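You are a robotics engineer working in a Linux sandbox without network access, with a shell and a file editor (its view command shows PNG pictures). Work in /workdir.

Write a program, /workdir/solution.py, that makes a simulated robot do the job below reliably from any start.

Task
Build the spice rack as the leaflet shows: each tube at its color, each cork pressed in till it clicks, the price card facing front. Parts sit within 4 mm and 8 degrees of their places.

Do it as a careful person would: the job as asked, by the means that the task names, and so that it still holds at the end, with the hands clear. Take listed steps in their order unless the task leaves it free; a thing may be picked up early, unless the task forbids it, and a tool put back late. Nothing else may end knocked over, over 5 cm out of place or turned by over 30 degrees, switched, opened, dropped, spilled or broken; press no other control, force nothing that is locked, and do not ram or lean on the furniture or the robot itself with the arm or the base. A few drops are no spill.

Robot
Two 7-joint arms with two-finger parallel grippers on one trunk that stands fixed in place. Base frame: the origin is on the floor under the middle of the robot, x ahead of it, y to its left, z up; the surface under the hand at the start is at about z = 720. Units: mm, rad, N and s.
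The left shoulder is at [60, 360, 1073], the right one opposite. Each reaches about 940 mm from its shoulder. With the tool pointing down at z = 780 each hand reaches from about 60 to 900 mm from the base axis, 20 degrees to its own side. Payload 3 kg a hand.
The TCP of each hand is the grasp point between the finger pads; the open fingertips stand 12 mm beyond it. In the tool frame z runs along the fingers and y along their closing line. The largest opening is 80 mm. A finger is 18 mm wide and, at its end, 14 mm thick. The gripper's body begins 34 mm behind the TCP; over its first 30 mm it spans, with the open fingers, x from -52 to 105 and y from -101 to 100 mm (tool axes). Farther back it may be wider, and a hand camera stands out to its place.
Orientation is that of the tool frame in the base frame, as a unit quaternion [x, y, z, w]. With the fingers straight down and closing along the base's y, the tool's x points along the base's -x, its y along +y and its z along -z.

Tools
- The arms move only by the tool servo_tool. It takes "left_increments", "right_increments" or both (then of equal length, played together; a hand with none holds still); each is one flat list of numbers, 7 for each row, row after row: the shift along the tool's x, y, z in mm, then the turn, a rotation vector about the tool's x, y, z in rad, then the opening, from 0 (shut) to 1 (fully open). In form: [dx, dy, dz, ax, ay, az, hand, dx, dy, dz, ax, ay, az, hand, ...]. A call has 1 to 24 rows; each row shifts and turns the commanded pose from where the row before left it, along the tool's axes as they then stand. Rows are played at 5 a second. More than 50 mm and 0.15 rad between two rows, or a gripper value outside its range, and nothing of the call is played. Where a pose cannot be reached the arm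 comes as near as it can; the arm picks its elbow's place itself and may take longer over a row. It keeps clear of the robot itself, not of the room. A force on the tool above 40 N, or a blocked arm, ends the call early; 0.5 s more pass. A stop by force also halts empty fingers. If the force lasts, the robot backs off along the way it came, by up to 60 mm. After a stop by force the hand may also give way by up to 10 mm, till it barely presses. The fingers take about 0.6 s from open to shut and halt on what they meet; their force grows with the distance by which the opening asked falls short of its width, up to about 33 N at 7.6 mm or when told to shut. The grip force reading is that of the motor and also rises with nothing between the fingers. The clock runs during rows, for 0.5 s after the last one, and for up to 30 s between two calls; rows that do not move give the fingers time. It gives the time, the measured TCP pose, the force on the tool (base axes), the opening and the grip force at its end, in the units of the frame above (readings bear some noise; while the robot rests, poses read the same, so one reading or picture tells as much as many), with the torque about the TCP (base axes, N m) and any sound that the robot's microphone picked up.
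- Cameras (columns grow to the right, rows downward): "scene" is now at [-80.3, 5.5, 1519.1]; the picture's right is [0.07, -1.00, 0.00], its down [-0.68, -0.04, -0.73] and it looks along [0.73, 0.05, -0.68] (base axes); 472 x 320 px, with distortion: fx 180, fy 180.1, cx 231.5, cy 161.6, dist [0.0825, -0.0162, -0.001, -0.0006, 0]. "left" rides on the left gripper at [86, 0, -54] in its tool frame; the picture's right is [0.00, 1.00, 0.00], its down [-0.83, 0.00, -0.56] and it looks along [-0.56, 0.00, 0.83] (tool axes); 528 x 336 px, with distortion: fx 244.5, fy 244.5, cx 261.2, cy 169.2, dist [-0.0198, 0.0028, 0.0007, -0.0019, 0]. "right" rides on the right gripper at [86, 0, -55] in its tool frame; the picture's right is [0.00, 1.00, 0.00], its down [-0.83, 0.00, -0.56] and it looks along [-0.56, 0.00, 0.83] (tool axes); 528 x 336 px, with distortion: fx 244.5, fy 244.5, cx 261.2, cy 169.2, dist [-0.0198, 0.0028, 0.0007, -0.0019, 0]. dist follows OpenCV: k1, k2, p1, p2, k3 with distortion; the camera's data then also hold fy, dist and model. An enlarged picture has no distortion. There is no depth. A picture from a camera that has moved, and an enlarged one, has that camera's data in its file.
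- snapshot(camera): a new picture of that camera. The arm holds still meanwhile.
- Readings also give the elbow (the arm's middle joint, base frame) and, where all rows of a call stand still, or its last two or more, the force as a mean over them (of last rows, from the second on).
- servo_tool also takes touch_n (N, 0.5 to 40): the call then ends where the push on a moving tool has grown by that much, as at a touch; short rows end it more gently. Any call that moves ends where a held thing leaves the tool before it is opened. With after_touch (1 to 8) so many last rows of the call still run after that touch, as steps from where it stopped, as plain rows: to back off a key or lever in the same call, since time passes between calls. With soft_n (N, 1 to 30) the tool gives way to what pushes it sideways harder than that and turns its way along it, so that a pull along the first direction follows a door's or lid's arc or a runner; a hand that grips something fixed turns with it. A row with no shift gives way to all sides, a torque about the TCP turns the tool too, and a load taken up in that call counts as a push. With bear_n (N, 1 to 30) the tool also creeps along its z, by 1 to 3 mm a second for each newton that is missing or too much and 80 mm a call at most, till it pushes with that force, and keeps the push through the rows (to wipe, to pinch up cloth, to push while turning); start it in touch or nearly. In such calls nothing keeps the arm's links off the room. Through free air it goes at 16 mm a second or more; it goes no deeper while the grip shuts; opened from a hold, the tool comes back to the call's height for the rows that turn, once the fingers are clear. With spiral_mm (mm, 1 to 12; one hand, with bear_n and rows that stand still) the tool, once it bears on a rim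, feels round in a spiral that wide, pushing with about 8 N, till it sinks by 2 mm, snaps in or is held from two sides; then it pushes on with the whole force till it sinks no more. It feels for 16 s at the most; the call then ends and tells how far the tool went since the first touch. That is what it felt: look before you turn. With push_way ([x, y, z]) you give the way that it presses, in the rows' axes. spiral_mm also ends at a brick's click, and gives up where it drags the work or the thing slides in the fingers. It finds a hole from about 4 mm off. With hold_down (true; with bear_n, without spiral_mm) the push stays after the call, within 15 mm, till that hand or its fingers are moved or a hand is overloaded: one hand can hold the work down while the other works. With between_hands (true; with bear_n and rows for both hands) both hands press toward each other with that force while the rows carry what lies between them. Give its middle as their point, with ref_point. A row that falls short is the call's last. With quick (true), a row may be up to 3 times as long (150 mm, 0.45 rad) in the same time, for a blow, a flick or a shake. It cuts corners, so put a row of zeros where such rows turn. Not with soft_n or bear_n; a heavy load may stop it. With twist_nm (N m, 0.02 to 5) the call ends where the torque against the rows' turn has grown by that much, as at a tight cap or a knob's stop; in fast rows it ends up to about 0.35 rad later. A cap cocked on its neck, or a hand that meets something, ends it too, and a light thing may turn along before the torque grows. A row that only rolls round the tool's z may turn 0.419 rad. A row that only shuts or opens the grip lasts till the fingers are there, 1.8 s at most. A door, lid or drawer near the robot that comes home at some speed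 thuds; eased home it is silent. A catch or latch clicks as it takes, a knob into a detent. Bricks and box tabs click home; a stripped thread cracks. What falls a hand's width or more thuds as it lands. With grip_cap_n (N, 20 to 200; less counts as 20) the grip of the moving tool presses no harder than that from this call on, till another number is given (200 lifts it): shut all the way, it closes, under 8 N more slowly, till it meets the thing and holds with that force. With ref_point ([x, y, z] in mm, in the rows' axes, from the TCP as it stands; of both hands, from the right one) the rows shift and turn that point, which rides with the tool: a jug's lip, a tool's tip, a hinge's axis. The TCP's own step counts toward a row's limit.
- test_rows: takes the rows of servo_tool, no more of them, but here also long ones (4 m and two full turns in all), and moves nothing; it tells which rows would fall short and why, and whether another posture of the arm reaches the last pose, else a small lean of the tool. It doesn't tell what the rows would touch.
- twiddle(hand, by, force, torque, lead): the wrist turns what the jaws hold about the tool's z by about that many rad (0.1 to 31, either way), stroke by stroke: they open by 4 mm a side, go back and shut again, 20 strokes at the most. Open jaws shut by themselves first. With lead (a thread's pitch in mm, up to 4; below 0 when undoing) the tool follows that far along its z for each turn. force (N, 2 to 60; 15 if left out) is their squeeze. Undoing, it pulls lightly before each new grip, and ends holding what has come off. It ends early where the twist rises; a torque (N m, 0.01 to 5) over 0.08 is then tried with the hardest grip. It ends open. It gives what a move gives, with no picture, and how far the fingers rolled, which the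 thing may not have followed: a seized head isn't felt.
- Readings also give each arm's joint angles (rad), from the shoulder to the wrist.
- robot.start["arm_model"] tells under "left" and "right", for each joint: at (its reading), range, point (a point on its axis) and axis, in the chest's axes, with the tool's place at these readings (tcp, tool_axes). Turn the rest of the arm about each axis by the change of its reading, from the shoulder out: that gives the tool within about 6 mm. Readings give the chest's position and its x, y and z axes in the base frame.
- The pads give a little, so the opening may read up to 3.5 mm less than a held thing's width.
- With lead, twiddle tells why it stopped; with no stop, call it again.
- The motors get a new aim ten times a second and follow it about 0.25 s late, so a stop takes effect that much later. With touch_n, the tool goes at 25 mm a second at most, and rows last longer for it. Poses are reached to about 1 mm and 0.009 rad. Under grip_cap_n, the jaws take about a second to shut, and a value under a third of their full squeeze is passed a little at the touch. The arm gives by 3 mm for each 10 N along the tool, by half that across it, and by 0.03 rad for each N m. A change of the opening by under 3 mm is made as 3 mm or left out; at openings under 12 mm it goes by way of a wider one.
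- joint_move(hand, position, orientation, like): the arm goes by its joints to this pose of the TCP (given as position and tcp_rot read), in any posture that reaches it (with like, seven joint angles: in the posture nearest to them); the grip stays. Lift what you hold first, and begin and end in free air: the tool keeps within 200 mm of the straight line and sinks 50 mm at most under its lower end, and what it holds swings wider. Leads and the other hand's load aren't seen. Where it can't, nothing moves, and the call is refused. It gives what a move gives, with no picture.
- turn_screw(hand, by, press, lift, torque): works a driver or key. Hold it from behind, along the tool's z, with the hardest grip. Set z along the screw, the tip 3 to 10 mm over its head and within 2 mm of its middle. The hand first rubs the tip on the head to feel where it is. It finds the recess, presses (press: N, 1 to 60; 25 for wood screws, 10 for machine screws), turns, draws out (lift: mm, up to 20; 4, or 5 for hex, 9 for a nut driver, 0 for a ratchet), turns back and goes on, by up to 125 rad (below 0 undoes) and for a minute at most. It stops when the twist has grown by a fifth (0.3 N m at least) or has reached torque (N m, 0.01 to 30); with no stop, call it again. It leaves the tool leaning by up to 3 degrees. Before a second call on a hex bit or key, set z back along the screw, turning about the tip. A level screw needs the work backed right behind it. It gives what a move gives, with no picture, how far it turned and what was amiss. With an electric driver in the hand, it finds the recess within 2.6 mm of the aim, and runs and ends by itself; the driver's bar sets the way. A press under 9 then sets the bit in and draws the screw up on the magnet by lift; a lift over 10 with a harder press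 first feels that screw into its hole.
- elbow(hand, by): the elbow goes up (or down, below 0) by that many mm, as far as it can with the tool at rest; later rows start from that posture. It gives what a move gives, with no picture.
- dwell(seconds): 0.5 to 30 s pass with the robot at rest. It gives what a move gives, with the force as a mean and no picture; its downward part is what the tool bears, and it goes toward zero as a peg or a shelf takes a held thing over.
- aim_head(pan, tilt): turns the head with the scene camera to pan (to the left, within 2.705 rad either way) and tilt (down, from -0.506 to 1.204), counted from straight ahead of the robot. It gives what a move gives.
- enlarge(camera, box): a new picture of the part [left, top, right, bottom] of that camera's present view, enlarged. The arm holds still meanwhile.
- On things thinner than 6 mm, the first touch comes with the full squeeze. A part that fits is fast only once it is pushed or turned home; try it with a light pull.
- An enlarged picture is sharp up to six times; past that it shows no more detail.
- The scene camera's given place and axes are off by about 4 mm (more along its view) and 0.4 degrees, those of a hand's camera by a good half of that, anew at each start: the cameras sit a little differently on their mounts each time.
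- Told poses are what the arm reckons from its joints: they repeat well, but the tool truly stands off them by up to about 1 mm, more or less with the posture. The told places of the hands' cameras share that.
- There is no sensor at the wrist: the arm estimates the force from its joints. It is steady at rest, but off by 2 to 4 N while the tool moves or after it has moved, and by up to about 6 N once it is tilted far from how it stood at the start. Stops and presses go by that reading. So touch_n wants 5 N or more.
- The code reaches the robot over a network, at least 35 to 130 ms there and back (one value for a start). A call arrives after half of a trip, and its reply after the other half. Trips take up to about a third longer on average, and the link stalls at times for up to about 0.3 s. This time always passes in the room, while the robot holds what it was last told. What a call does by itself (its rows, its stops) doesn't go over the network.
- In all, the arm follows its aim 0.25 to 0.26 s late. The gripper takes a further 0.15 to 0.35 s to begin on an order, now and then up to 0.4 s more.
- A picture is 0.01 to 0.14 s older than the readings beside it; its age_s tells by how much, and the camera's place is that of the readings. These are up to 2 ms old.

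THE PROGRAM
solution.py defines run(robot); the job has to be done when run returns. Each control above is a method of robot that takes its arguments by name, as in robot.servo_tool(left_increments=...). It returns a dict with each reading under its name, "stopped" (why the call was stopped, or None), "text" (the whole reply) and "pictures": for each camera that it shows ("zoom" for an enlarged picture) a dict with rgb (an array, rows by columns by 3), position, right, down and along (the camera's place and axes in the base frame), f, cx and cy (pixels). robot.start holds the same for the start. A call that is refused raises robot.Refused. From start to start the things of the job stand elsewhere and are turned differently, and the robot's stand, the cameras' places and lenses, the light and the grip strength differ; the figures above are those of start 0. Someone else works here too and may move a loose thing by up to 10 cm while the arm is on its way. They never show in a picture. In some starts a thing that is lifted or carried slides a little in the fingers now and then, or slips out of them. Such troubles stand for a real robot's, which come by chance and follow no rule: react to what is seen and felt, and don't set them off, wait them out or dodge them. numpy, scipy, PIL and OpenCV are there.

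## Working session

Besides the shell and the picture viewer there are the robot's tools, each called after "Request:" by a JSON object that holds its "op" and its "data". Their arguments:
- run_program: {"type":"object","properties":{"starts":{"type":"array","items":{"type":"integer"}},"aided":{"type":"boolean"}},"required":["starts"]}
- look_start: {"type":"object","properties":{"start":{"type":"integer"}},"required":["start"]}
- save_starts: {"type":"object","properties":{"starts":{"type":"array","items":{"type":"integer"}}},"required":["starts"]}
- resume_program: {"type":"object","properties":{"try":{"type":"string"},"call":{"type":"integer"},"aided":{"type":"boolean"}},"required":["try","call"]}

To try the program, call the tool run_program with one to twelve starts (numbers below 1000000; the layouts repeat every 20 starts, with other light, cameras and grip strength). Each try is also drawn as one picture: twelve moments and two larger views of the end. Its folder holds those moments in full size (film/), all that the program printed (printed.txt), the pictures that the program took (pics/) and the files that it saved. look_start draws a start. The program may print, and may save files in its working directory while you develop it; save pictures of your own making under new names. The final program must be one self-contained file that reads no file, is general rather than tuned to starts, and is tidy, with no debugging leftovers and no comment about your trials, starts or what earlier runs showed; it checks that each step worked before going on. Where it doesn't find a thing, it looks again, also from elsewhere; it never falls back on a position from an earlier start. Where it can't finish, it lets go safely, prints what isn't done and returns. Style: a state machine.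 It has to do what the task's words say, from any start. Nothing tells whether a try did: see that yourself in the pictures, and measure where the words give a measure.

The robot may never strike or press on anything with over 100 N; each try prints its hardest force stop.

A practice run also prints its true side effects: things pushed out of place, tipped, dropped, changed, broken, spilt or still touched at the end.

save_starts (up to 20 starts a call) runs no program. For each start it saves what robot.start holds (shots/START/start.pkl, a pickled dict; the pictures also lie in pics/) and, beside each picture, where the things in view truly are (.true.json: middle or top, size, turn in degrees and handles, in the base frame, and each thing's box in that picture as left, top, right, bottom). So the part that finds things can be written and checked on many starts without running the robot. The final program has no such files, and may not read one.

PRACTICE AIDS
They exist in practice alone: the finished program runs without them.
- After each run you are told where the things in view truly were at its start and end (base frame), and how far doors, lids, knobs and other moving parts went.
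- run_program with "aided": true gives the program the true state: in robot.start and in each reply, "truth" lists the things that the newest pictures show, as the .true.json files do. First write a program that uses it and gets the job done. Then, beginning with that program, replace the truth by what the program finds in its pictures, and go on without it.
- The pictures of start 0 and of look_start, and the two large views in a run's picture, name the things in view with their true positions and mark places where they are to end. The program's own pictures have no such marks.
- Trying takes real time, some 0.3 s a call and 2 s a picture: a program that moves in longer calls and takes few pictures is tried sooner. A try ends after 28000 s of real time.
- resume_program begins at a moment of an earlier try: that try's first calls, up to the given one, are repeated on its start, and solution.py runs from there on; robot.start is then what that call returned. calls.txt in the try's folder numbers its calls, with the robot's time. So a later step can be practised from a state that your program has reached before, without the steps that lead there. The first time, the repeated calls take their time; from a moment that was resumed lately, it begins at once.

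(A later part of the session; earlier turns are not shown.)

Request:
{"op": "run_program", "data": {"starts": [0,1,2,3,4,5], "aided": true}}

```text
start 0: the program ran to its end; ended at 233 s after 135 calls; force stops 0; side effects: none; picture: runs/010_start0/film.png
truly, at the start (base frame, mm): dark rack end middle [672.0, 305.0, 767.0], turned -90.0 degrees; dark rack end middle [672.0, 375.0, 767.0], turned -90.0 degrees; holed rack rail middle [677.0, 70.0, 745.0], turned -90.0 degrees; yellow turmeric tube middle [857.0, 393.0, 779.0], turned -90.0 degrees; red paprika tube middle [767.0, 341.0, 779.0], turned -90.0 degrees; green matcha tube middle [857.0, 289.0, 779.0], turned -90.0 degrees; cream garlic tube middle [767.0, 445.0, 779.0], turned -90.0 degrees; brown cacao tube middle [767.0, 289.0, 779.0], turned -90.0 degrees; pink rock salt tube middle [857.0, 341.0, 779.0], turned -90.0 degrees; black nigella tube middle [767.0, 393.0, 779.0], turned -90.0 degrees; purple beet tube middle [857.0, 445.0, 779.0], turned -90.0 degrees; spice price card middle [667.0, -175.0, 754.0], turned -90.0 degrees; cork stopper middle [747.0, -155.0, 744.0], turned 90.0 degrees; cork stopper middle [747.0, -207.0, 744.0], turned 90.0 degrees; cork stopper middle [747.0, -259.0, 744.0], turned 90.0 degrees; cork stopper middle [747.0, -311.0, 744.0], turned 90.0 degrees
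truly, at the end (base frame, mm): dark rack end middle [672.0, 305.0, 767.0], turned -90.0 degrees; dark rack end middle [672.0, 375.0, 767.0], turned -90.0 degrees; holed rack rail middle [677.0, 70.0, 745.0], turned -90.0 degrees; yellow turmeric tube middle [857.0, 393.0, 779.0], turned -90.0 degrees; red paprika tube middle [767.0, 341.0, 779.0], turned -88.0 degrees; green matcha tube middle [857.0, 289.0, 779.0], turned -91.0 degrees; cream garlic tube middle [767.0, 444.0, 779.0], turned -90.0 degrees; brown cacao tube middle [766.0, 289.0, 779.0], turned -87.0 degrees; pink rock salt tube middle [857.0, 341.0, 779.0], turned -90.0 degrees; black nigella tube middle [767.0, 393.0, 779.0], turned -90.0 degrees; purple beet tube middle [857.0, 445.0, 779.0], turned -92.0 degrees; spice price card middle [667.0, -175.0, 754.0], turned -90.0 degrees; cork stopper middle [747.0, -155.0, 744.0], turned 90.0 degrees; cork stopper middle [747.0, -207.0, 744.0], turned 90.0 degrees; cork stopper middle [747.0, -259.0, 744.0], turned 90.0 degrees; cork stopper middle [747.0, -311.0, 744.0], turned 90.0 degrees
 err [-4.4 -0.2  3.9] rot [-2. -1. -2.] F [2.8, -0.2, -2.9] gap 21.4 
SLIP paprika 0 [ 3.4  0.2 -3.9  1. ] 21.4 183.4 [762.6, 340.8, 847.9] None None
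go l [767. 341. 934.] err [-4.1 -0.5  3.3] rot [-2. -1. -0.] F [2.8, -1.1, -2.7] gap 21.4 
go l [800.  60. 930.] err [-5.1  0.5  2.9] rot [-2. -1. -0.] F [3.6, -0.5, -2.5] gap 21.4 
go l [767. 341. 934.] err [-4.2 -1.2  3. ] rot [-2. -1. -0.] F [3.1, -0.7, -1.1] gap 21.4 
go l [767. 341. 869.] err [-4.5 -0.2  3.8] rot [-2. -1. -0.] F [3.0, -0.3, -1.3] gap 21.4 
go l [763.5 341.8 812.8] err [-3.4 -0.6  4.2] rot [-2. -7. -0.] F [4.1, -1.5, -0.6] gap 21.4 
go l [767. 341. 914.] err [-4.9 -0.4  3.8] rot [-2.  1. -0.] F [2.1, -1.0, -1.3] gap 40.3 
go l [767. 393. 914.] err [-4.6 -0.8  3.8] rot [-3.  1. -3.] F [2.1, -1.4, -0.9] gap 40.3 
go l [767. 393. 809.] err [-4.7 -0.4  4.8] rot [-2.  1. -2.] F [3.0, -1.4, -1.0] gap 40.3 
go l [767. 393. 844.] err [-4.3 -0.1  3.6] rot [-2.  1. -0.] F [3.8, 0.2, -1.9] gap 21.4 
SLIP nigella 0 [ 3.3 -0.9 -4.6  1. ] 21.4 201.9 [762.7, 392.9, 847.6] None None
go l [767. 393. 934.] err [-4.6  0.   3.8] rot [-2.  1. -0.] F [2.9, -0.6, -0.2] gap 21.4 
go l [800.  60. 930.] err [-4.7 -0.1  3.6] rot [ 0.  1. -0.] F [3.3, 0.4, -1.6] gap 21.4 
go l [767. 393. 934.] err [-4.7 -1.5  4.6] rot [-3.  1. -3.] F [3.3, -1.3, -1.2] gap 21.4 
go l [767. 393. 869.] err [-4.7 -0.1  4. ] rot [-2.  1. -2.] F [1.3, -1.5, -1.2] gap 21.4 
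go l [763.3 393.9 813. ] err [-3.4 -0.9  4.9] rot [-2. -9. -2.] F [5.7, -0.3, -0.7] gap 21.4 
go l [767. 393. 914.] err [-5.4 -0.5  4.1] rot [-2. -1. -0.] F [4.7, -0.3, -0.7] gap 40.3 
go l [767. 445. 914.] err [-5.5 -1.3  4.3] rot [-3.  3. -3.] F [2.4, -1.1, -1.2] gap 40.3 
go l [767. 445. 809.] err [-4.8 -1.2  4.2] rot [-2.  1. -2.] F [3.8, -1.7, -0.6] gap 40.3 
go l [767. 445. 844.] err [-5.5 -0.6  4.6] rot [-2.  1. -2.] F [2.5, -0.4, -2.1] gap 21.4 
SLIP garlic 0 [ 4.5 -0.4 -3.6  1. ] 21.4 219.5 [761.5, 444.4, 848.6] None None
go l [767. 445. 934.] err [-5.8 -1.   3.5] rot [-3.  1. -3.] F [3.3, 0.0, -2.3] gap 21.4 
go l [800.  60. 930.] err [-5.2 -0.3  3. ] rot [ 0. -1. -2.] F [2.2, -0.1, -0.2] gap 21.4 
go l [767. 445. 934.] err [-4.6 -1.3  4.2] rot [-3.  1. -3.] F [3.2, -0.7, -1.6] gap 21.4 
go l [767. 445. 869.] err [-5.2 -1.   4.3] rot [-2. -1. -2.] F [2.7, 0.1, -1.7] gap 21.4 
go l [762.8 445.  813.3] err [-0.5 -0.8 24.6] rot [  3. -24.  -3.] F [6.3, -0.7, 29.4] gap 21.4 
go l [767. 445. 914.] err [-5.6 -0.6  3.7] rot [ 1.  1. -4.] F [3.1, 0.5, -0.4] gap 40.3

start 1: the program ran to its end; ended at 232 s after 135 calls; force stops 0; side effects: none; picture: runs/010_start1/film.png
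truly, at the start (base frame, mm): dark rack end middle [672.0, 305.0, 767.0], turned -90.0 degrees; dark rack end middle [672.0, 375.0, 767.0], turned -90.0 degrees; holed rack rail middle [677.0, 70.0, 745.0], turned -90.0 degrees; yellow turmeric tube middle [857.0, 393.0, 779.0], turned -90.0 degrees; red paprika tube middle [767.0, 341.0, 779.0], turned -90.0 degrees; green matcha tube middle [857.0, 289.0, 779.0], turned -90.0 degrees; cream garlic tube middle [767.0, 445.0, 779.0], turned -90.0 degrees; brown cacao tube middle [767.0, 289.0, 779.0], turned -90.0 degrees; pink rock salt tube middle [857.0, 341.0, 779.0], turned -90.0 degrees; black nigella tube middle [767.0, 393.0, 779.0], turned -90.0 degrees; purple beet tube middle [857.0, 445.0, 779.0], turned -90.0 degrees; spice price card middle [667.0, -175.0, 754.0], turned -90.0 degrees; cork stopper middle [747.0, -155.0, 744.0], turned 90.0 degrees; cork stopper middle [747.0, -207.0, 744.0], turned 90.0 degrees; cork stopper middle [747.0, -259.0, 744.0], turned 90.0 degrees; cork stopper middle [747.0, -311.0, 744.0], turned 90.0 degrees
truly, at the end (base frame, mm): dark rack end middle [672.0, 305.0, 767.0], turned -90.0 degrees; dark rack end middle [672.0, 375.0, 767.0], turned -90.0 degrees; holed rack rail middle [677.0, 70.0, 745.0], turned -90.0 degrees; yellow turmeric tube middle [856.0, 394.0, 779.0], turned -90.0 degrees; red paprika tube middle [767.0, 342.0, 779.0], turned -89.0 degrees; green matcha tube middle [856.0, 288.0, 779.0], turned -90.0 degrees; cream garlic tube middle [767.0, 445.0, 779.0], turned -89.0 degrees; brown cacao tube middle [767.0, 289.0, 779.0], turned -90.0 degrees; pink rock salt tube middle [856.0, 341.0, 779.0], turned -90.0 degrees; black nigella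 tube middle [767.0, 393.0, 779.0], turned -90.0 degrees; purple beet tube middle [857.0, 444.0, 779.0], turned -91.0 degrees; spice price card middle [667.0, -175.0, 754.0], turned -90.0 degrees; cork stopper middle [747.0, -155.0, 744.0], turned 90.0 degrees; cork stopper middle [747.0, -207.0, 744.0], turned 90.0 degrees; cork stopper middle [747.0, -259.0, 744.0], turned 90.0 degrees; cork stopper middle [747.0, -311.0, 744.0], turned 90.0 degrees
4.7  1.   1.9] rot [-0.  1.  2.] F [-1.1, -1.1, -1.4] gap 21.1 
SLIP paprika 0 [ 2.7 -1.  -1.9  0. ] 21.1 184.3 [762.3, 342.0, 845.9] None None
go l [767. 341. 934.] err [-4.9  1.1  2. ] rot [-2.  1.  2.] F [-0.7, -0.4, -0.7] gap 21.1 
go l [800.  60. 930.] err [-4.2  1.1  2. ] rot [-0.  1.  2.] F [-1.8, 0.0, 0.2] gap 21.1 
go l [767. 341. 934.] err [-4.5  0.   1.9] rot [-4.  1. -1.] F [-0.9, -0.3, -0.3] gap 21.1 
go l [767. 341. 869.] err [-4.1  0.9  1.9] rot [-2. -1. -0.] F [-1.5, 0.2, -0.1] gap 21.1 
go l [763.9 341.9 810.9] err [-4.   1.   2.9] rot [-2. -9.  2.] F [1.1, 0.7, 0.2] gap 21.4 
go l [767. 341. 914.] err [-4.4  0.3  1.3] rot [-2.  5.  2.] F [-1.0, -0.2, -0.6] gap 40.2 
go l [767. 393. 914.] err [-4.3  0.1  2.3] rot [-4.  3. -1.] F [-1.5, -0.8, -0.5] gap 40.2 
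go l [767. 393. 809.] err [-4.1  0.1  2.8] rot [-2.  1.  2.] F [-0.7, -0.6, -0.3] gap 40.2 
go l [767. 393. 844.] err [-5.2  0.9  2.2] rot [-2.  3.  2.] F [-1.7, 0.0, -0.3] gap 21.4 
SLIP nigella 0 [  4.2  -0.9 -11.2   1. ] 21.4 201.1 [761.8, 393.9, 846.2] None None
go l [767. 393. 934.] err [-4.8  0.2  2.2] rot [-4.  3. -1.] F [-1.1, -1.5, -0.3] gap 21.4 
go l [800.  60. 930.] err [-5.4  0.3  1.4] rot [ 0. -1. -2.] F [-0.3, 0.9, 0.2] gap 21.4 
go l [767. 393. 934.] err [-5.1  0.2  2.3] rot [-1.  1. -4.] F [-1.7, -1.7, 0.0] gap 21.4 
go l [767. 393. 869.] err [-4.6  0.8  3. ] rot [ 1. -1. -4.] F [0.0, -0.1, 0.8] gap 21.4 
go l [762.4 393.8 820. ] err [-3.5  0.5  2.5] rot [ 1. -9. -4.] F [2.7, 0.6, 0.4] gap 21.4 
go l [767. 393. 914.] err [-5.8  1.   1.7] rot [-2.  1. -2.] F [-0.8, 0.1, 0.3] gap 40.6 
go l [767. 445. 914.] err [-4.6 -0.2  2. ] rot [-3. -1. -5.] F [-2.2, 0.3, -0.9] gap 40.6 
go l [767. 445. 809.] err [-4.7  0.5  2.6] rot [-1. -3. -4.] F [-0.9, -0.4, 0.8] gap 40.6 
go l [767. 445. 844.] err [-5.5  0.6  1.8] rot [ 1. -1. -4.] F [-0.4, 0.1, -0.6] gap 21.4 
SLIP garlic 0 [ 4.5 -0.6 -1.8  0. ] 21.4 218.4 [761.5, 445.6, 845.8] None None
go l [767. 445. 934.] err [-5.4  0.6  1.4] rot [-1.  1. -4.] F [-1.3, 0.2, -1.1] gap 21.4 
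go l [800.  60. 930.] err [-5.4  0.4  1.2] rot [ 3. -1. -3.] F [-0.5, -0.5, -0.1] gap 21.4 
go l [767. 445. 934.] err [-5.3  0.6  2.4] rot [-1. -1.  4.] F [-1.0, -1.0, -0.3] gap 21.4 
go l [767. 445. 869.] err [-5.3  0.1  1.9] rot [-0. -3.  2.] F [-0.4, 0.3, -0.5] gap 21.4 
go l [762.7 446.1 810.9] err [-2.9  0.3  3.1] rot [ -1. -11.   4.] F [2.7, 0.9, 0.8] gap 21.4 
go l [767. 445. 914.] err [-5.3  0.6  1.9] rot [-1.  1. -4.] F [-1.0, 0.6, 0.9] gap 40.2

start 2: the program ran to its end; ended at 226 s after 135 calls; force stops 0; side effects: none; picture: runs/010_start2/film.png
truly, at the start (base frame, mm): dark rack end middle [672.0, 305.0, 767.0], turned -90.0 degrees; dark rack end middle [672.0, 375.0, 767.0], turned -90.0 degrees; holed rack rail middle [677.0, 70.0, 745.0], turned -90.0 degrees; yellow turmeric tube middle [857.0, 393.0, 779.0], turned -90.0 degrees; red paprika tube middle [767.0, 341.0, 779.0], turned -90.0 degrees; green matcha tube middle [857.0, 289.0, 779.0], turned -90.0 degrees; cream garlic tube middle [767.0, 445.0, 779.0], turned -90.0 degrees; brown cacao tube middle [767.0, 289.0, 779.0], turned -90.0 degrees; pink rock salt tube middle [857.0, 341.0, 779.0], turned -90.0 degrees; black nigella tube middle [767.0, 393.0, 779.0], turned -90.0 degrees; purple beet tube middle [857.0, 445.0, 779.0], turned -90.0 degrees; spice price card middle [667.0, -175.0, 754.0], turned -90.0 degrees; cork stopper middle [747.0, -155.0, 744.0], turned 90.0 degrees; cork stopper middle [747.0, -207.0, 744.0], turned 90.0 degrees; cork stopper middle [747.0, -259.0, 744.0], turned 90.0 degrees; cork stopper middle [747.0, -311.0, 744.0], turned 90.0 degrees
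truly, at the end (base frame, mm): dark rack end middle [672.0, 305.0, 767.0], turned -90.0 degrees; dark rack end middle [672.0, 375.0, 767.0], turned -90.0 degrees; holed rack rail middle [677.0, 70.0, 745.0], turned -90.0 degrees; yellow turmeric tube middle [856.0, 393.0, 779.0], turned -90.0 degrees; red paprika tube middle [766.0, 341.0, 779.0], turned -90.0 degrees; green matcha tube middle [856.0, 289.0, 779.0], turned -91.0 degrees; cream garlic tube middle [766.0, 446.0, 779.0], turned -94.0 degrees; brown cacao tube middle [767.0, 289.0, 779.0], turned -92.0 degrees; pink rock salt tube middle [856.0, 341.0, 779.0], turned -90.0 degrees; black nigella tube middle [766.0, 393.0, 779.0], turned -93.0 degrees; purple beet tube middle [856.0, 445.0, 779.0], turned -90.0 degrees; spice price card middle [667.0, -175.0, 754.0], turned -90.0 degrees; cork stopper middle [747.0, -155.0, 744.0], turned 90.0 degrees; cork stopper middle [747.0, -207.0, 744.0], turned 90.0 degrees; cork stopper middle [747.0, -259.0, 744.0], turned 90.0 degrees; cork stopper middle [747.0, -311.0, 744.0], turned 90.0 degrees
 341. 844.] err [-4.7 -1.2  1.6] rot [ 1.  1. -4.] F [-0.6, 0.5, 1.5] gap 21.2 
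SLIP paprika 0 [ 3.7  0.2 -1.6  0. ] 21.2 177.9 [762.3, 339.8, 845.6] None None
go l [767. 341. 934.] err [-4.7 -1.4  1.6] rot [ 3.  1. -3.] F [-0.3, 0.2, -0.9] gap 21.2 
go l [800.  60. 930.] err [-5.  -1.2  2.2] rot [ 2.  1. -2.] F [-0.3, 1.6, 0.3] gap 21.2 
go l [767. 341. 934.] err [-3.9 -0.8  2. ] rot [ 2.  1. -2.] F [-0.3, 0.5, 0.9] gap 21.2 
go l [767. 341. 869.] err [-4.  -1.5  2.3] rot [ 1. -1. -4.] F [-1.1, -0.1, 2.0] gap 21.2 
go l [763.  340.5 810.3] err [-2.  -0.6  3.3] rot [  3. -11.  -3.] F [5.4, 2.2, 1.9] gap 21.2 
go l [767. 341. 914.] err [-4.3 -1.   2.9] rot [-3. -1. -3.] F [-0.8, -0.2, 0.6] gap 40.2 
go l [767. 393. 914.] err [-3.8 -1.6  2.3] rot [-3. -1. -3.] F [-0.3, -0.6, 1.8] gap 40.2 
go l [767. 393. 809.] err [-4.8 -1.1  3. ] rot [-2. -1. -0.] F [-0.1, 0.0, 0.8] gap 40.2 
go l [767. 393. 844.] err [-4.7 -0.8  1.5] rot [-2.  1. -0.] F [-0.1, 0.3, 0.9] gap 21.2 
SLIP nigella 0 [ 3.7  0.8 -2.5  1. ] 21.2 195.3 [762.3, 392.2, 845.5] None None
go l [767. 393. 934.] err [-5.1 -1.6  2.2] rot [-2.  1. -0.] F [-0.5, 0.6, 1.2] gap 21.2 
go l [800.  60. 930.] err [-4.9 -1.1  1.6] rot [ 0. -1. -0.] F [0.3, 0.5, 0.8] gap 21.2 
go l [767. 393. 934.] err [-4.  -1.4  2.3] rot [-2.  1. -2.] F [1.4, 0.3, 1.1] gap 21.2 
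go l [767. 393. 869.] err [-4.  -1.1  2.2] rot [-2. -1. -0.] F [-0.3, -0.2, 0.7] gap 21.2 
go l [764.  392.9 811.2] err [-2.6 -1.3  3.5] rot [  0. -11.  -2.] F [4.7, -0.1, 1.0] gap 21.2 
go l [767. 393. 914.] err [-4.5 -1.   2.3] rot [ 2.  3. -2.] F [-0.6, -0.1, 0.0] gap 40.2 
go l [767. 445. 914.] err [-3.9 -1.9  2.1] rot [-1.  1. -4.] F [-0.1, -0.9, 1.1] gap 40.2 
go l [767. 445. 809.] err [-4.4 -1.1  2.5] rot [ 0.  1. -2.] F [-0.5, -0.2, 0.5] gap 40.2 
go l [767. 445. 844.] err [-4.6 -0.8  2.4] rot [ 0.  3. -2.] F [-0.4, 0.5, 0.5] gap 21.2 
SLIP garlic 0 [ 3.6  0.8 -2.4  1. ] 21.2 213.2 [762.4, 444.2, 846.4] None None
go l [767. 445. 934.] err [-5.  -1.7  2.2] rot [ 0.  3. -2.] F [-0.3, -0.3, 0.0] gap 21.2 
go l [800.  60. 930.] err [-4.8 -1.1  1.9] rot [4. 1. 1.] F [-0.6, 0.0, 0.8] gap 21.2 
go l [767. 445. 934.] err [-4.3 -0.7  2.8] rot [ 2.  1. -2.] F [-0.1, 0.6, 1.4] gap 21.2 
go l [767. 445. 869.] err [-4.3 -1.1  3.8] rot [ 0. -1. -2.] F [-0.7, 1.7, 0.2] gap 21.2 
go l [763.7 444.9 811.8] err [-2.4 -0.9  3.8] rot [  2. -11.  -2.] F [4.8, 1.0, 1.6] gap 21.2 
go l [767. 445. 914.] err [-4.8 -1.1  2.7] rot [ 2. -1. -2.] F [-0.2, -0.2, 0.4] gap 40.2

start 3: the program ran to its end; ended at 223 s after 135 calls; force stops 0; side effects: none; picture: runs/010_start3/film.png
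truly, at the start (base frame, mm): dark rack end middle [672.0, 305.0, 767.0], turned -90.0 degrees; dark rack end middle [672.0, 375.0, 767.0], turned -90.0 degrees; holed rack rail middle [677.0, 70.0, 745.0], turned -90.0 degrees; yellow turmeric tube middle [857.0, 393.0, 779.0], turned -90.0 degrees; red paprika tube middle [767.0, 341.0, 779.0], turned -90.0 degrees; green matcha tube middle [857.0, 289.0, 779.0], turned -90.0 degrees; cream garlic tube middle [767.0, 445.0, 779.0], turned -90.0 degrees; brown cacao tube middle [767.0, 289.0, 779.0], turned -90.0 degrees; pink rock salt tube middle [857.0, 341.0, 779.0], turned -90.0 degrees; black nigella tube middle [767.0, 393.0, 779.0], turned -90.0 degrees; purple beet tube middle [857.0, 445.0, 779.0], turned -90.0 degrees; spice price card middle [667.0, -175.0, 754.0], turned -90.0 degrees; cork stopper middle [747.0, -155.0, 744.0], turned 90.0 degrees; cork stopper middle [747.0, -207.0, 744.0], turned 90.0 degrees; cork stopper middle [747.0, -259.0, 744.0], turned 90.0 degrees; cork stopper middle [747.0, -311.0, 744.0], turned 90.0 degrees
truly, at the end (base frame, mm): dark rack end middle [672.0, 305.0, 767.0], turned -90.0 degrees; dark rack end middle [672.0, 375.0, 767.0], turned -90.0 degrees; holed rack rail middle [677.0, 70.0, 745.0], turned -90.0 degrees; yellow turmeric tube middle [856.0, 392.0, 779.0], turned -90.0 degrees; red paprika tube middle [767.0, 341.0, 779.0], turned -93.0 degrees; green matcha tube middle [856.0, 288.0, 779.0], turned -90.0 degrees; cream garlic tube middle [766.0, 444.0, 779.0], turned -91.0 degrees; brown cacao tube middle [767.0, 289.0, 779.0], turned -97.0 degrees; pink rock salt tube middle [856.0, 341.0, 779.0], turned -90.0 degrees; black nigella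 tube middle [766.0, 394.0, 779.0], turned -100.0 degrees; purple beet tube middle [857.0, 444.0, 779.0], turned -90.0 degrees; spice price card middle [667.0, -175.0, 754.0], turned -90.0 degrees; cork stopper middle [747.0, -155.0, 744.0], turned 90.0 degrees; cork stopper middle [747.0, -207.0, 744.0], turned 90.0 degrees; cork stopper middle [747.0, -259.0, 744.0], turned 90.0 degrees; cork stopper middle [747.0, -311.0, 744.0], turned 90.0 degrees

go l [767. 341. 844.] err [-4.9 -1.2  0.4] rot [ 4. -1. -1.] F [0.0, 1.2, 0.5] gap 21.4 
SLIP paprika 0 [ 3.9  0.2 -0.4  1. ] 21.4 171.0 [762.1, 339.8, 844.4] None None
go l [767. 341. 934.] err [-5.  -1.6  0.8] rot [ 5.  1. -3.] F [0.3, 0.4, 1.6] gap 21.4 
go l [800.  60. 930.] err [-5.5 -1.4  0.6] rot [ 2. -3. -2.] F [0.0, 1.6, 0.6] gap 21.4 
go l [767. 341. 934.] err [-5.1 -1.   0.7] rot [ 0. -1. -2.] F [-0.8, -0.2, 1.3] gap 21.4 
go l [767. 341. 869.] err [-4.9 -1.6  0.8] rot [ 0. -3. -2.] F [-1.2, 1.7, 0.5] gap 21.4 
go l [763.1 340.4 809.8] err [-3.5 -0.8  1.5] rot [  2. -11.  -2.] F [1.9, 0.8, 2.1] gap 21.4 
go l [767. 341. 914.] err [-5.2 -1.1  0. ] rot [ 0. -1. -0.] F [-0.6, 0.7, 1.3] gap 40.3 
go l [767. 393. 914.] err [-4.9 -0.8  0.4] rot [-2. -1. -2.] F [-0.5, 0.8, 0.9] gap 40.3 
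go l [767. 393. 809.] err [-4.7 -2.2  0.7] rot [ 0. -1. -2.] F [0.1, 0.0, 2.0] gap 40.3 
go l [767. 393. 844.] err [-5.  -1.1  0.4] rot [ 0. -1. -0.] F [0.5, 0.0, 0.4] gap 21.4 
SLIP nigella 0 [ 4.   1.1 -0.4  1. ] 21.4 188.0 [762.0, 391.9, 844.4] None None
go l [767. 393. 934.] err [-5.3 -1.8  0.2] rot [ 0. -1. -2.] F [-0.6, 1.3, 0.1] gap 21.4 
go l [800.  60. 930.] err [-6.2 -1.4 -0.6] rot [ 4. -1.  1.] F [-2.1, 2.0, 0.9] gap 21.4 
go l [767. 393. 934.] err [-5.2 -1.1  0.5] rot [ 2. -1. -2.] F [1.2, -0.3, 0.1] gap 21.4 
go l [767. 393. 869.] err [-5.  -1.3  0.8] rot [ 0. -1. -2.] F [0.7, 0.4, 1.0] gap 21.4 
go l [763.  392.7 809.8] err [ 0.9 -1.1 23.7] rot [  7. -32.  -3.] F [3.3, 2.7, 37.1] gap 21.4 
go l [767. 393. 914.] err [-5.6 -1.7  0. ] rot [ 2.  1. -2.] F [-0.2, -0.5, 0.7] gap 40.2 
go l [767. 445. 914.] err [-5.7 -1.7  0.5] rot [ 2.  1. -2.] F [0.0, 0.6, 0.6] gap 40.2 
go l [767. 445. 809.] err [-5.4 -0.5  0.6] rot [ 2.  1. -2.] F [-0.2, 0.8, 3.0] gap 40.2 
go l [767. 445. 844.] err [-6.  -1.8 -0.4] rot [ 2.  1. -2.] F [-1.6, 0.6, 0.8] gap 21.2 
SLIP garlic 0 [ 4.  -0.2 -0.6  0. ] 21.2 207.2 [761.0, 443.2, 843.6] None None
go l [767. 445. 934.] err [-6.  -0.5  0.2] rot [ 2.  1. -2.] F [0.2, -0.1, 0.2] gap 21.2 
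go l [800.  60. 930.] err [-6.3 -0.6  0.6] rot [ 1.  1. -4.] F [0.1, 0.9, 0.7] gap 21.2 
go l [767. 445. 934.] err [-5.1 -2.3  0.9] rot [ 2.  1. -2.] F [-0.2, 2.0, 0.1] gap 21.2 
go l [767. 445. 869.] err [-5.8 -1.4  0.4] rot [ 1.  1. -4.] F [0.1, 1.4, 0.8] gap 21.2 
go l [762.2 445.6 809.4] err [ 0.4 -1.8 24.1] rot [  7. -32.  -3.] F [2.2, 1.8, 37.2] gap 21.2 
go l [767. 445. 914.] err [-6.2 -1.3  0.5] rot [ 5.  3. -3.] F [-0.8, 0.5, 1.2] gap 40.2

start 4: the program ran to its end; ended at 224 s after 135 calls; force stops 0; side effects: none; picture: runs/010_start4/film.png
truly, at the start (base frame, mm): dark rack end middle [672.0, 305.0, 767.0], turned -90.0 degrees; dark rack end middle [672.0, 375.0, 767.0], turned -90.0 degrees; holed rack rail middle [677.0, 70.0, 745.0], turned -90.0 degrees; yellow turmeric tube middle [857.0, 393.0, 779.0], turned -90.0 degrees; red paprika tube middle [767.0, 341.0, 779.0], turned -90.0 degrees; green matcha tube middle [857.0, 289.0, 779.0], turned -90.0 degrees; cream garlic tube middle [767.0, 445.0, 779.0], turned -90.0 degrees; brown cacao tube middle [767.0, 289.0, 779.0], turned -90.0 degrees; pink rock salt tube middle [857.0, 341.0, 779.0], turned -90.0 degrees; black nigella tube middle [767.0, 393.0, 779.0], turned -90.0 degrees; purple beet tube middle [857.0, 445.0, 779.0], turned -90.0 degrees; spice price card middle [667.0, -175.0, 754.0], turned -90.0 degrees; cork stopper middle [747.0, -155.0, 744.0], turned 90.0 degrees; cork stopper middle [747.0, -207.0, 744.0], turned 90.0 degrees; cork stopper middle [747.0, -259.0, 744.0], turned 90.0 degrees; cork stopper middle [812.0, -155.0, 744.0], turned 90.0 degrees
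truly, at the end (base frame, mm): dark rack end middle [672.0, 305.0, 767.0], turned -90.0 degrees; dark rack end middle [672.0, 375.0, 767.0], turned -90.0 degrees; holed rack rail middle [677.0, 70.0, 745.0], turned -90.0 degrees; yellow turmeric tube middle [856.0, 393.0, 779.0], turned -90.0 degrees; red paprika tube middle [766.0, 341.0, 779.0], turned -92.0 degrees; green matcha tube middle [856.0, 289.0, 779.0], turned -90.0 degrees; cream garlic tube middle [766.0, 445.0, 779.0], turned -90.0 degrees; brown cacao tube middle [766.0, 289.0, 779.0], turned -90.0 degrees; pink rock salt tube middle [856.0, 341.0, 779.0], turned -91.0 degrees; black nigella tube middle [767.0, 393.0, 779.0], turned -91.0 degrees; purple beet tube middle [856.0, 445.0, 779.0], turned -90.0 degrees; spice price card middle [667.0, -175.0, 754.0], turned -90.0 degrees; cork stopper middle [747.0, -155.0, 744.0], turned 90.0 degrees; cork stopper middle [747.0, -207.0, 744.0], turned 90.0 degrees; cork stopper middle [747.0, -259.0, 744.0], turned 90.0 degrees; cork stopper middle [812.0, -155.0, 744.0], turned 90.0 degrees
7 -1.3  3.4] rot [ 1.  1. -4.] F [0.6, 0.3, -2.4] gap 21.4 
SLIP paprika 0 [ 2.7  0.3 -2.4  1. ] 21.4 174.0 [764.3, 339.7, 847.4] None None
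go l [767. 341. 934.] err [-2.5 -1.1  2. ] rot [ 2.  1. -2.] F [-0.9, -0.1, -1.5] gap 21.4 
go l [800.  60. 930.] err [-3.2 -1.3  3.2] rot [ 1.  1. -4.] F [-0.2, 1.3, -1.5] gap 21.4 
go l [767. 341. 934.] err [-2.9 -1.4  3.3] rot [ 1. -1. -4.] F [0.3, -1.6, -2.5] gap 21.4 
go l [767. 341. 869.] err [-2.2 -1.1  3.7] rot [ 1. -1. -4.] F [-1.8, -2.5, -2.3] gap 21.4 
go l [764.8 340.9 811.7] err [-1.8 -0.4  2.8] rot [ 0. -7. -2.] F [1.8, 0.4, -0.4] gap 21.4 
go l [767. 341. 914.] err [-2.8 -1.2  3.5] rot [ 0.  3. -2.] F [-1.8, -0.8, -2.9] gap 40.4 
go l [767. 393. 914.] err [-3.  -1.1  3.2] rot [ 0.  1. -2.] F [0.2, -1.5, -1.7] gap 40.4 
go l [767. 393. 809.] err [-2.2 -1.1  3.5] rot [ 0.  1. -2.] F [-0.2, -1.8, -0.8] gap 40.4 
go l [767. 393. 844.] err [-3.6 -0.9  3.4] rot [ 0.  3. -2.] F [-1.4, 0.4, -1.3] gap 21.4 
SLIP nigella 0 [ 2.6  0.9 -3.4  1. ] 21.4 192.8 [763.4, 392.1, 847.4] None None
go l [767. 393. 934.] err [-3.2 -0.8  3.5] rot [ 0.  3. -2.] F [-0.5, 0.1, -3.7] gap 21.4 
go l [800.  60. 930.] err [-4.3 -0.5  3.6] rot [ 0.  1. -2.] F [-2.4, 0.7, -2.6] gap 21.4 
go l [767. 393. 934.] err [-2.7 -1.5  4.1] rot [-1.  1. -4.] F [-1.5, 0.5, -1.7] gap 21.4 
go l [767. 393. 869.] err [-3.  -0.3  4. ] rot [ 1.  1. -4.] F [0.5, -1.0, -0.4] gap 21.4 
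go l [765.  392.7 812. ] err [-2.4 -0.6  3.6] rot [ 1. -5. -4.] F [3.3, -0.3, -0.5] gap 21.4 
go l [767. 393. 914.] err [-2.6 -0.9  3.8] rot [ 1.  1. -4.] F [1.1, -0.3, -1.5] gap 40.4 
go l [767. 445. 914.] err [-2.6 -1.5  3.7] rot [ 1.  1. -4.] F [-1.9, -2.2, -1.9] gap 40.4 
go l [767. 445. 809.] err [-2.4 -1.2  3.3] rot [-1.  1. -4.] F [-0.1, -1.7, -1.5] gap 40.4 
go l [767. 445. 844.] err [-3.2 -1.4  3.6] rot [-1.  3. -6.] F [-1.1, -1.5, -2.7] gap 21.4 
SLIP garlic 0 [ 2.2  0.4 -2.6  1. ] 21.4 211.6 [763.8, 443.6, 847.6] None None
go l [767. 445. 934.] err [-3.  -0.5  3.4] rot [ 1.  3. -4.] F [-1.2, -2.8, -2.7] gap 21.4 
go l [800.  60. 930.] err [-4.1 -0.9  2.7] rot [ 0.  3. -2.] F [-1.1, -0.6, -0.7] gap 21.4 
go l [767. 445. 934.] err [-2.9 -1.4  4.3] rot [ 1.  1. -6.] F [-0.2, -1.0, -2.5] gap 21.4 
go l [767. 445. 869.] err [-3.2 -0.5  4. ] rot [ 0. -1. -2.] F [-0.6, 0.5, -0.6] gap 21.4 
go l [764.8 444.5 812. ] err [-1.6 -0.6  4.7] rot [ 1. -5. -4.] F [1.3, 1.2, 0.2] gap 21.4 
go l [767. 445. 914.] err [-3.2 -0.5  3.1] rot [-1.  5. -4.] F [-0.2, -1.3, -1.1] gap 40.4

start 5: the program ran to its end; ended at 222 s after 135 calls; force stops 0; side effects: none; picture: runs/010_start5/film.png
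truly, at the start (base frame, mm): dark rack end middle [672.0, 305.0, 767.0], turned -90.0 degrees; dark rack end middle [672.0, 375.0, 767.0], turned -90.0 degrees; holed rack rail middle [677.0, 70.0, 745.0], turned -90.0 degrees; yellow turmeric tube middle [857.0, 393.0, 779.0], turned -90.0 degrees; red paprika tube middle [767.0, 341.0, 779.0], turned -90.0 degrees; green matcha tube middle [857.0, 289.0, 779.0], turned -90.0 degrees; cream garlic tube middle [767.0, 445.0, 779.0], turned -90.0 degrees; brown cacao tube middle [767.0, 289.0, 779.0], turned -90.0 degrees; pink rock salt tube middle [857.0, 341.0, 779.0], turned -90.0 degrees; black nigella tube middle [767.0, 393.0, 779.0], turned -90.0 degrees; purple beet tube middle [857.0, 445.0, 779.0], turned -90.0 degrees; spice price card middle [667.0, -175.0, 754.0], turned -90.0 degrees; cork stopper middle [747.0, -155.0, 744.0], turned 90.0 degrees; cork stopper middle [747.0, -207.0, 744.0], turned 90.0 degrees; cork stopper middle [747.0, -259.0, 744.0], turned 90.0 degrees; cork stopper middle [747.0, -311.0, 744.0], turned 90.0 degrees
truly, at the end (base frame, mm): dark rack end middle [672.0, 305.0, 767.0], turned -90.0 degrees; dark rack end middle [672.0, 375.0, 767.0], turned -90.0 degrees; holed rack rail middle [677.0, 70.0, 745.0], turned -90.0 degrees; yellow turmeric tube middle [856.0, 393.0, 779.0], turned -90.0 degrees; red paprika tube middle [767.0, 341.0, 779.0], turned -90.0 degrees; green matcha tube middle [856.0, 289.0, 779.0], turned -90.0 degrees; cream garlic tube middle [767.0, 445.0, 779.0], turned -90.0 degrees; brown cacao tube middle [767.0, 290.0, 779.0], turned -90.0 degrees; pink rock salt tube middle [856.0, 341.0, 779.0], turned -90.0 degrees; black nigella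 tube middle [767.0, 394.0, 779.0], turned -90.0 degrees; purple beet tube middle [857.0, 445.0, 779.0], turned -90.0 degrees; spice price card middle [667.0, -175.0, 754.0], turned -90.0 degrees; cork stopper middle [747.0, -155.0, 744.0], turned 90.0 degrees; cork stopper middle [747.0, -207.0, 744.0], turned 90.0 degrees; cork stopper middle [747.0, -259.0, 744.0], turned 90.0 degrees; cork stopper middle [747.0, -311.0, 744.0], turned 90.0 degrees
44.] err [-4.1  0.3  4. ] rot [ 0. -1. -0.] F [0.5, -1.2, -0.7] gap 21.4 
SLIP paprika 0 [ 3.1 -0.3 -4.   0. ] 21.4 171.7 [762.9, 341.3, 848.0] None None
go l [767. 341. 934.] err [-3.8  0.4  3.5] rot [-2.  1. -0.] F [0.8, -0.3, -2.1] gap 21.4 
go l [800.  60. 930.] err [-4.5  1.2  3.6] rot [ 0. -1. -2.] F [0.6, -1.4, 0.2] gap 21.4 
go l [767. 341. 934.] err [-4.1  0.5  3.8] rot [-1. -1. -4.] F [-0.1, -1.8, 1.5] gap 21.4 
go l [767. 341. 869.] err [-3.2  0.5  3.4] rot [ 0. -1. -2.] F [0.6, -2.1, 1.0] gap 21.4 
go l [764.8 341.5 813.4] err [-2.3  0.1  5.8] rot [  0. -11.  -2.] F [3.7, -3.6, 2.6] gap 21.4 
go l [767. 341. 914.] err [-4.1  0.2  4.1] rot [-2. -1. -2.] F [1.0, -1.5, 0.6] gap 40.5 
go l [767. 393. 914.] err [-3.9  0.1  4.3] rot [-2. -3. -2.] F [0.8, -1.6, 1.2] gap 40.5 
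go l [767. 393. 809.] err [-3.4 -0.2  4.9] rot [-2. -3. -2.] F [0.0, -1.0, 0.9] gap 40.5 
go l [767. 393. 844.] err [-4.5  0.   3.5] rot [-2. -1. -2.] F [-0.9, -0.1, -0.3] gap 21.4 
SLIP nigella 0 [ 2.5  0.  -4.5  1. ] 21.4 190.4 [762.5, 393.0, 847.5] None None
go l [767. 393. 934.] err [-4.3  0.   2.9] rot [-2. -1. -0.] F [0.6, -0.3, 0.3] gap 21.4 
go l [800.  60. 930.] err [-4.9 -0.4  3. ] rot [-1. -3. -4.] F [1.4, -0.4, -0.9] gap 21.4 
go l [767. 393. 934.] err [-4.2 -0.7  3.8] rot [-3. -3. -3.] F [0.7, -1.1, 0.6] gap 21.4 
go l [767. 393. 869.] err [-3.6 -0.2  4.5] rot [-2. -3. -2.] F [1.4, -1.9, 0.3] gap 21.4 
go l [764.4 392.8 813.5] err [-2.2  0.5  4.6] rot [ -2. -13.  -2.] F [4.5, -1.0, 0.9] gap 21.4 
go l [767. 393. 914.] err [-4.6  0.5  3.5] rot [-2. -1. -0.] F [-0.6, -1.0, -0.6] gap 40.5 
go l [767. 445. 914.] err [-3.8 -0.3  4.5] rot [-3.  1. -3.] F [0.5, -2.5, 1.7] gap 40.5 
go l [767. 445. 809.] err [-4.1 -0.3  4.2] rot [-2. -1. -2.] F [-1.0, -1.6, -0.2] gap 40.5 
go l [767. 445. 844.] err [-4.3  0.5  3.9] rot [-2. -1. -2.] F [0.5, -0.7, -0.4] gap 21.4 
SLIP garlic 0 [ 2.3 -0.5 -3.9  0. ] 21.4 207.9 [762.7, 445.5, 847.9] None None
go l [767. 445. 934.] err [-4.6  0.1  3.9] rot [-2.  1. -2.] F [-0.7, -0.6, 0.2] gap 21.4 
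go l [800.  60. 930.] err [-4.9  0.9  3.6] rot [-2. -1. -2.] F [0.4, -1.0, 0.0] gap 21.4 
go l [767. 445. 934.] err [-4.1  0.3  4.4] rot [-3.  1. -5.] F [0.4, -2.3, -0.6] gap 21.4 
go l [767. 445. 869.] err [-3.7  0.3  4.4] rot [-2. -1. -2.] F [0.6, -1.4, 1.3] gap 21.4 
go l [764.3 445.3 812.4] err [-3.1  0.4  4.7] rot [-2. -7. -2.] F [1.7, -2.5, 0.3] gap 21.4 
go l [767. 445. 914.] err [-5.3  0.4  3.3] rot [-2.  3. -0.] F [1.0, -0.9, 0.8] gap 40.5
```

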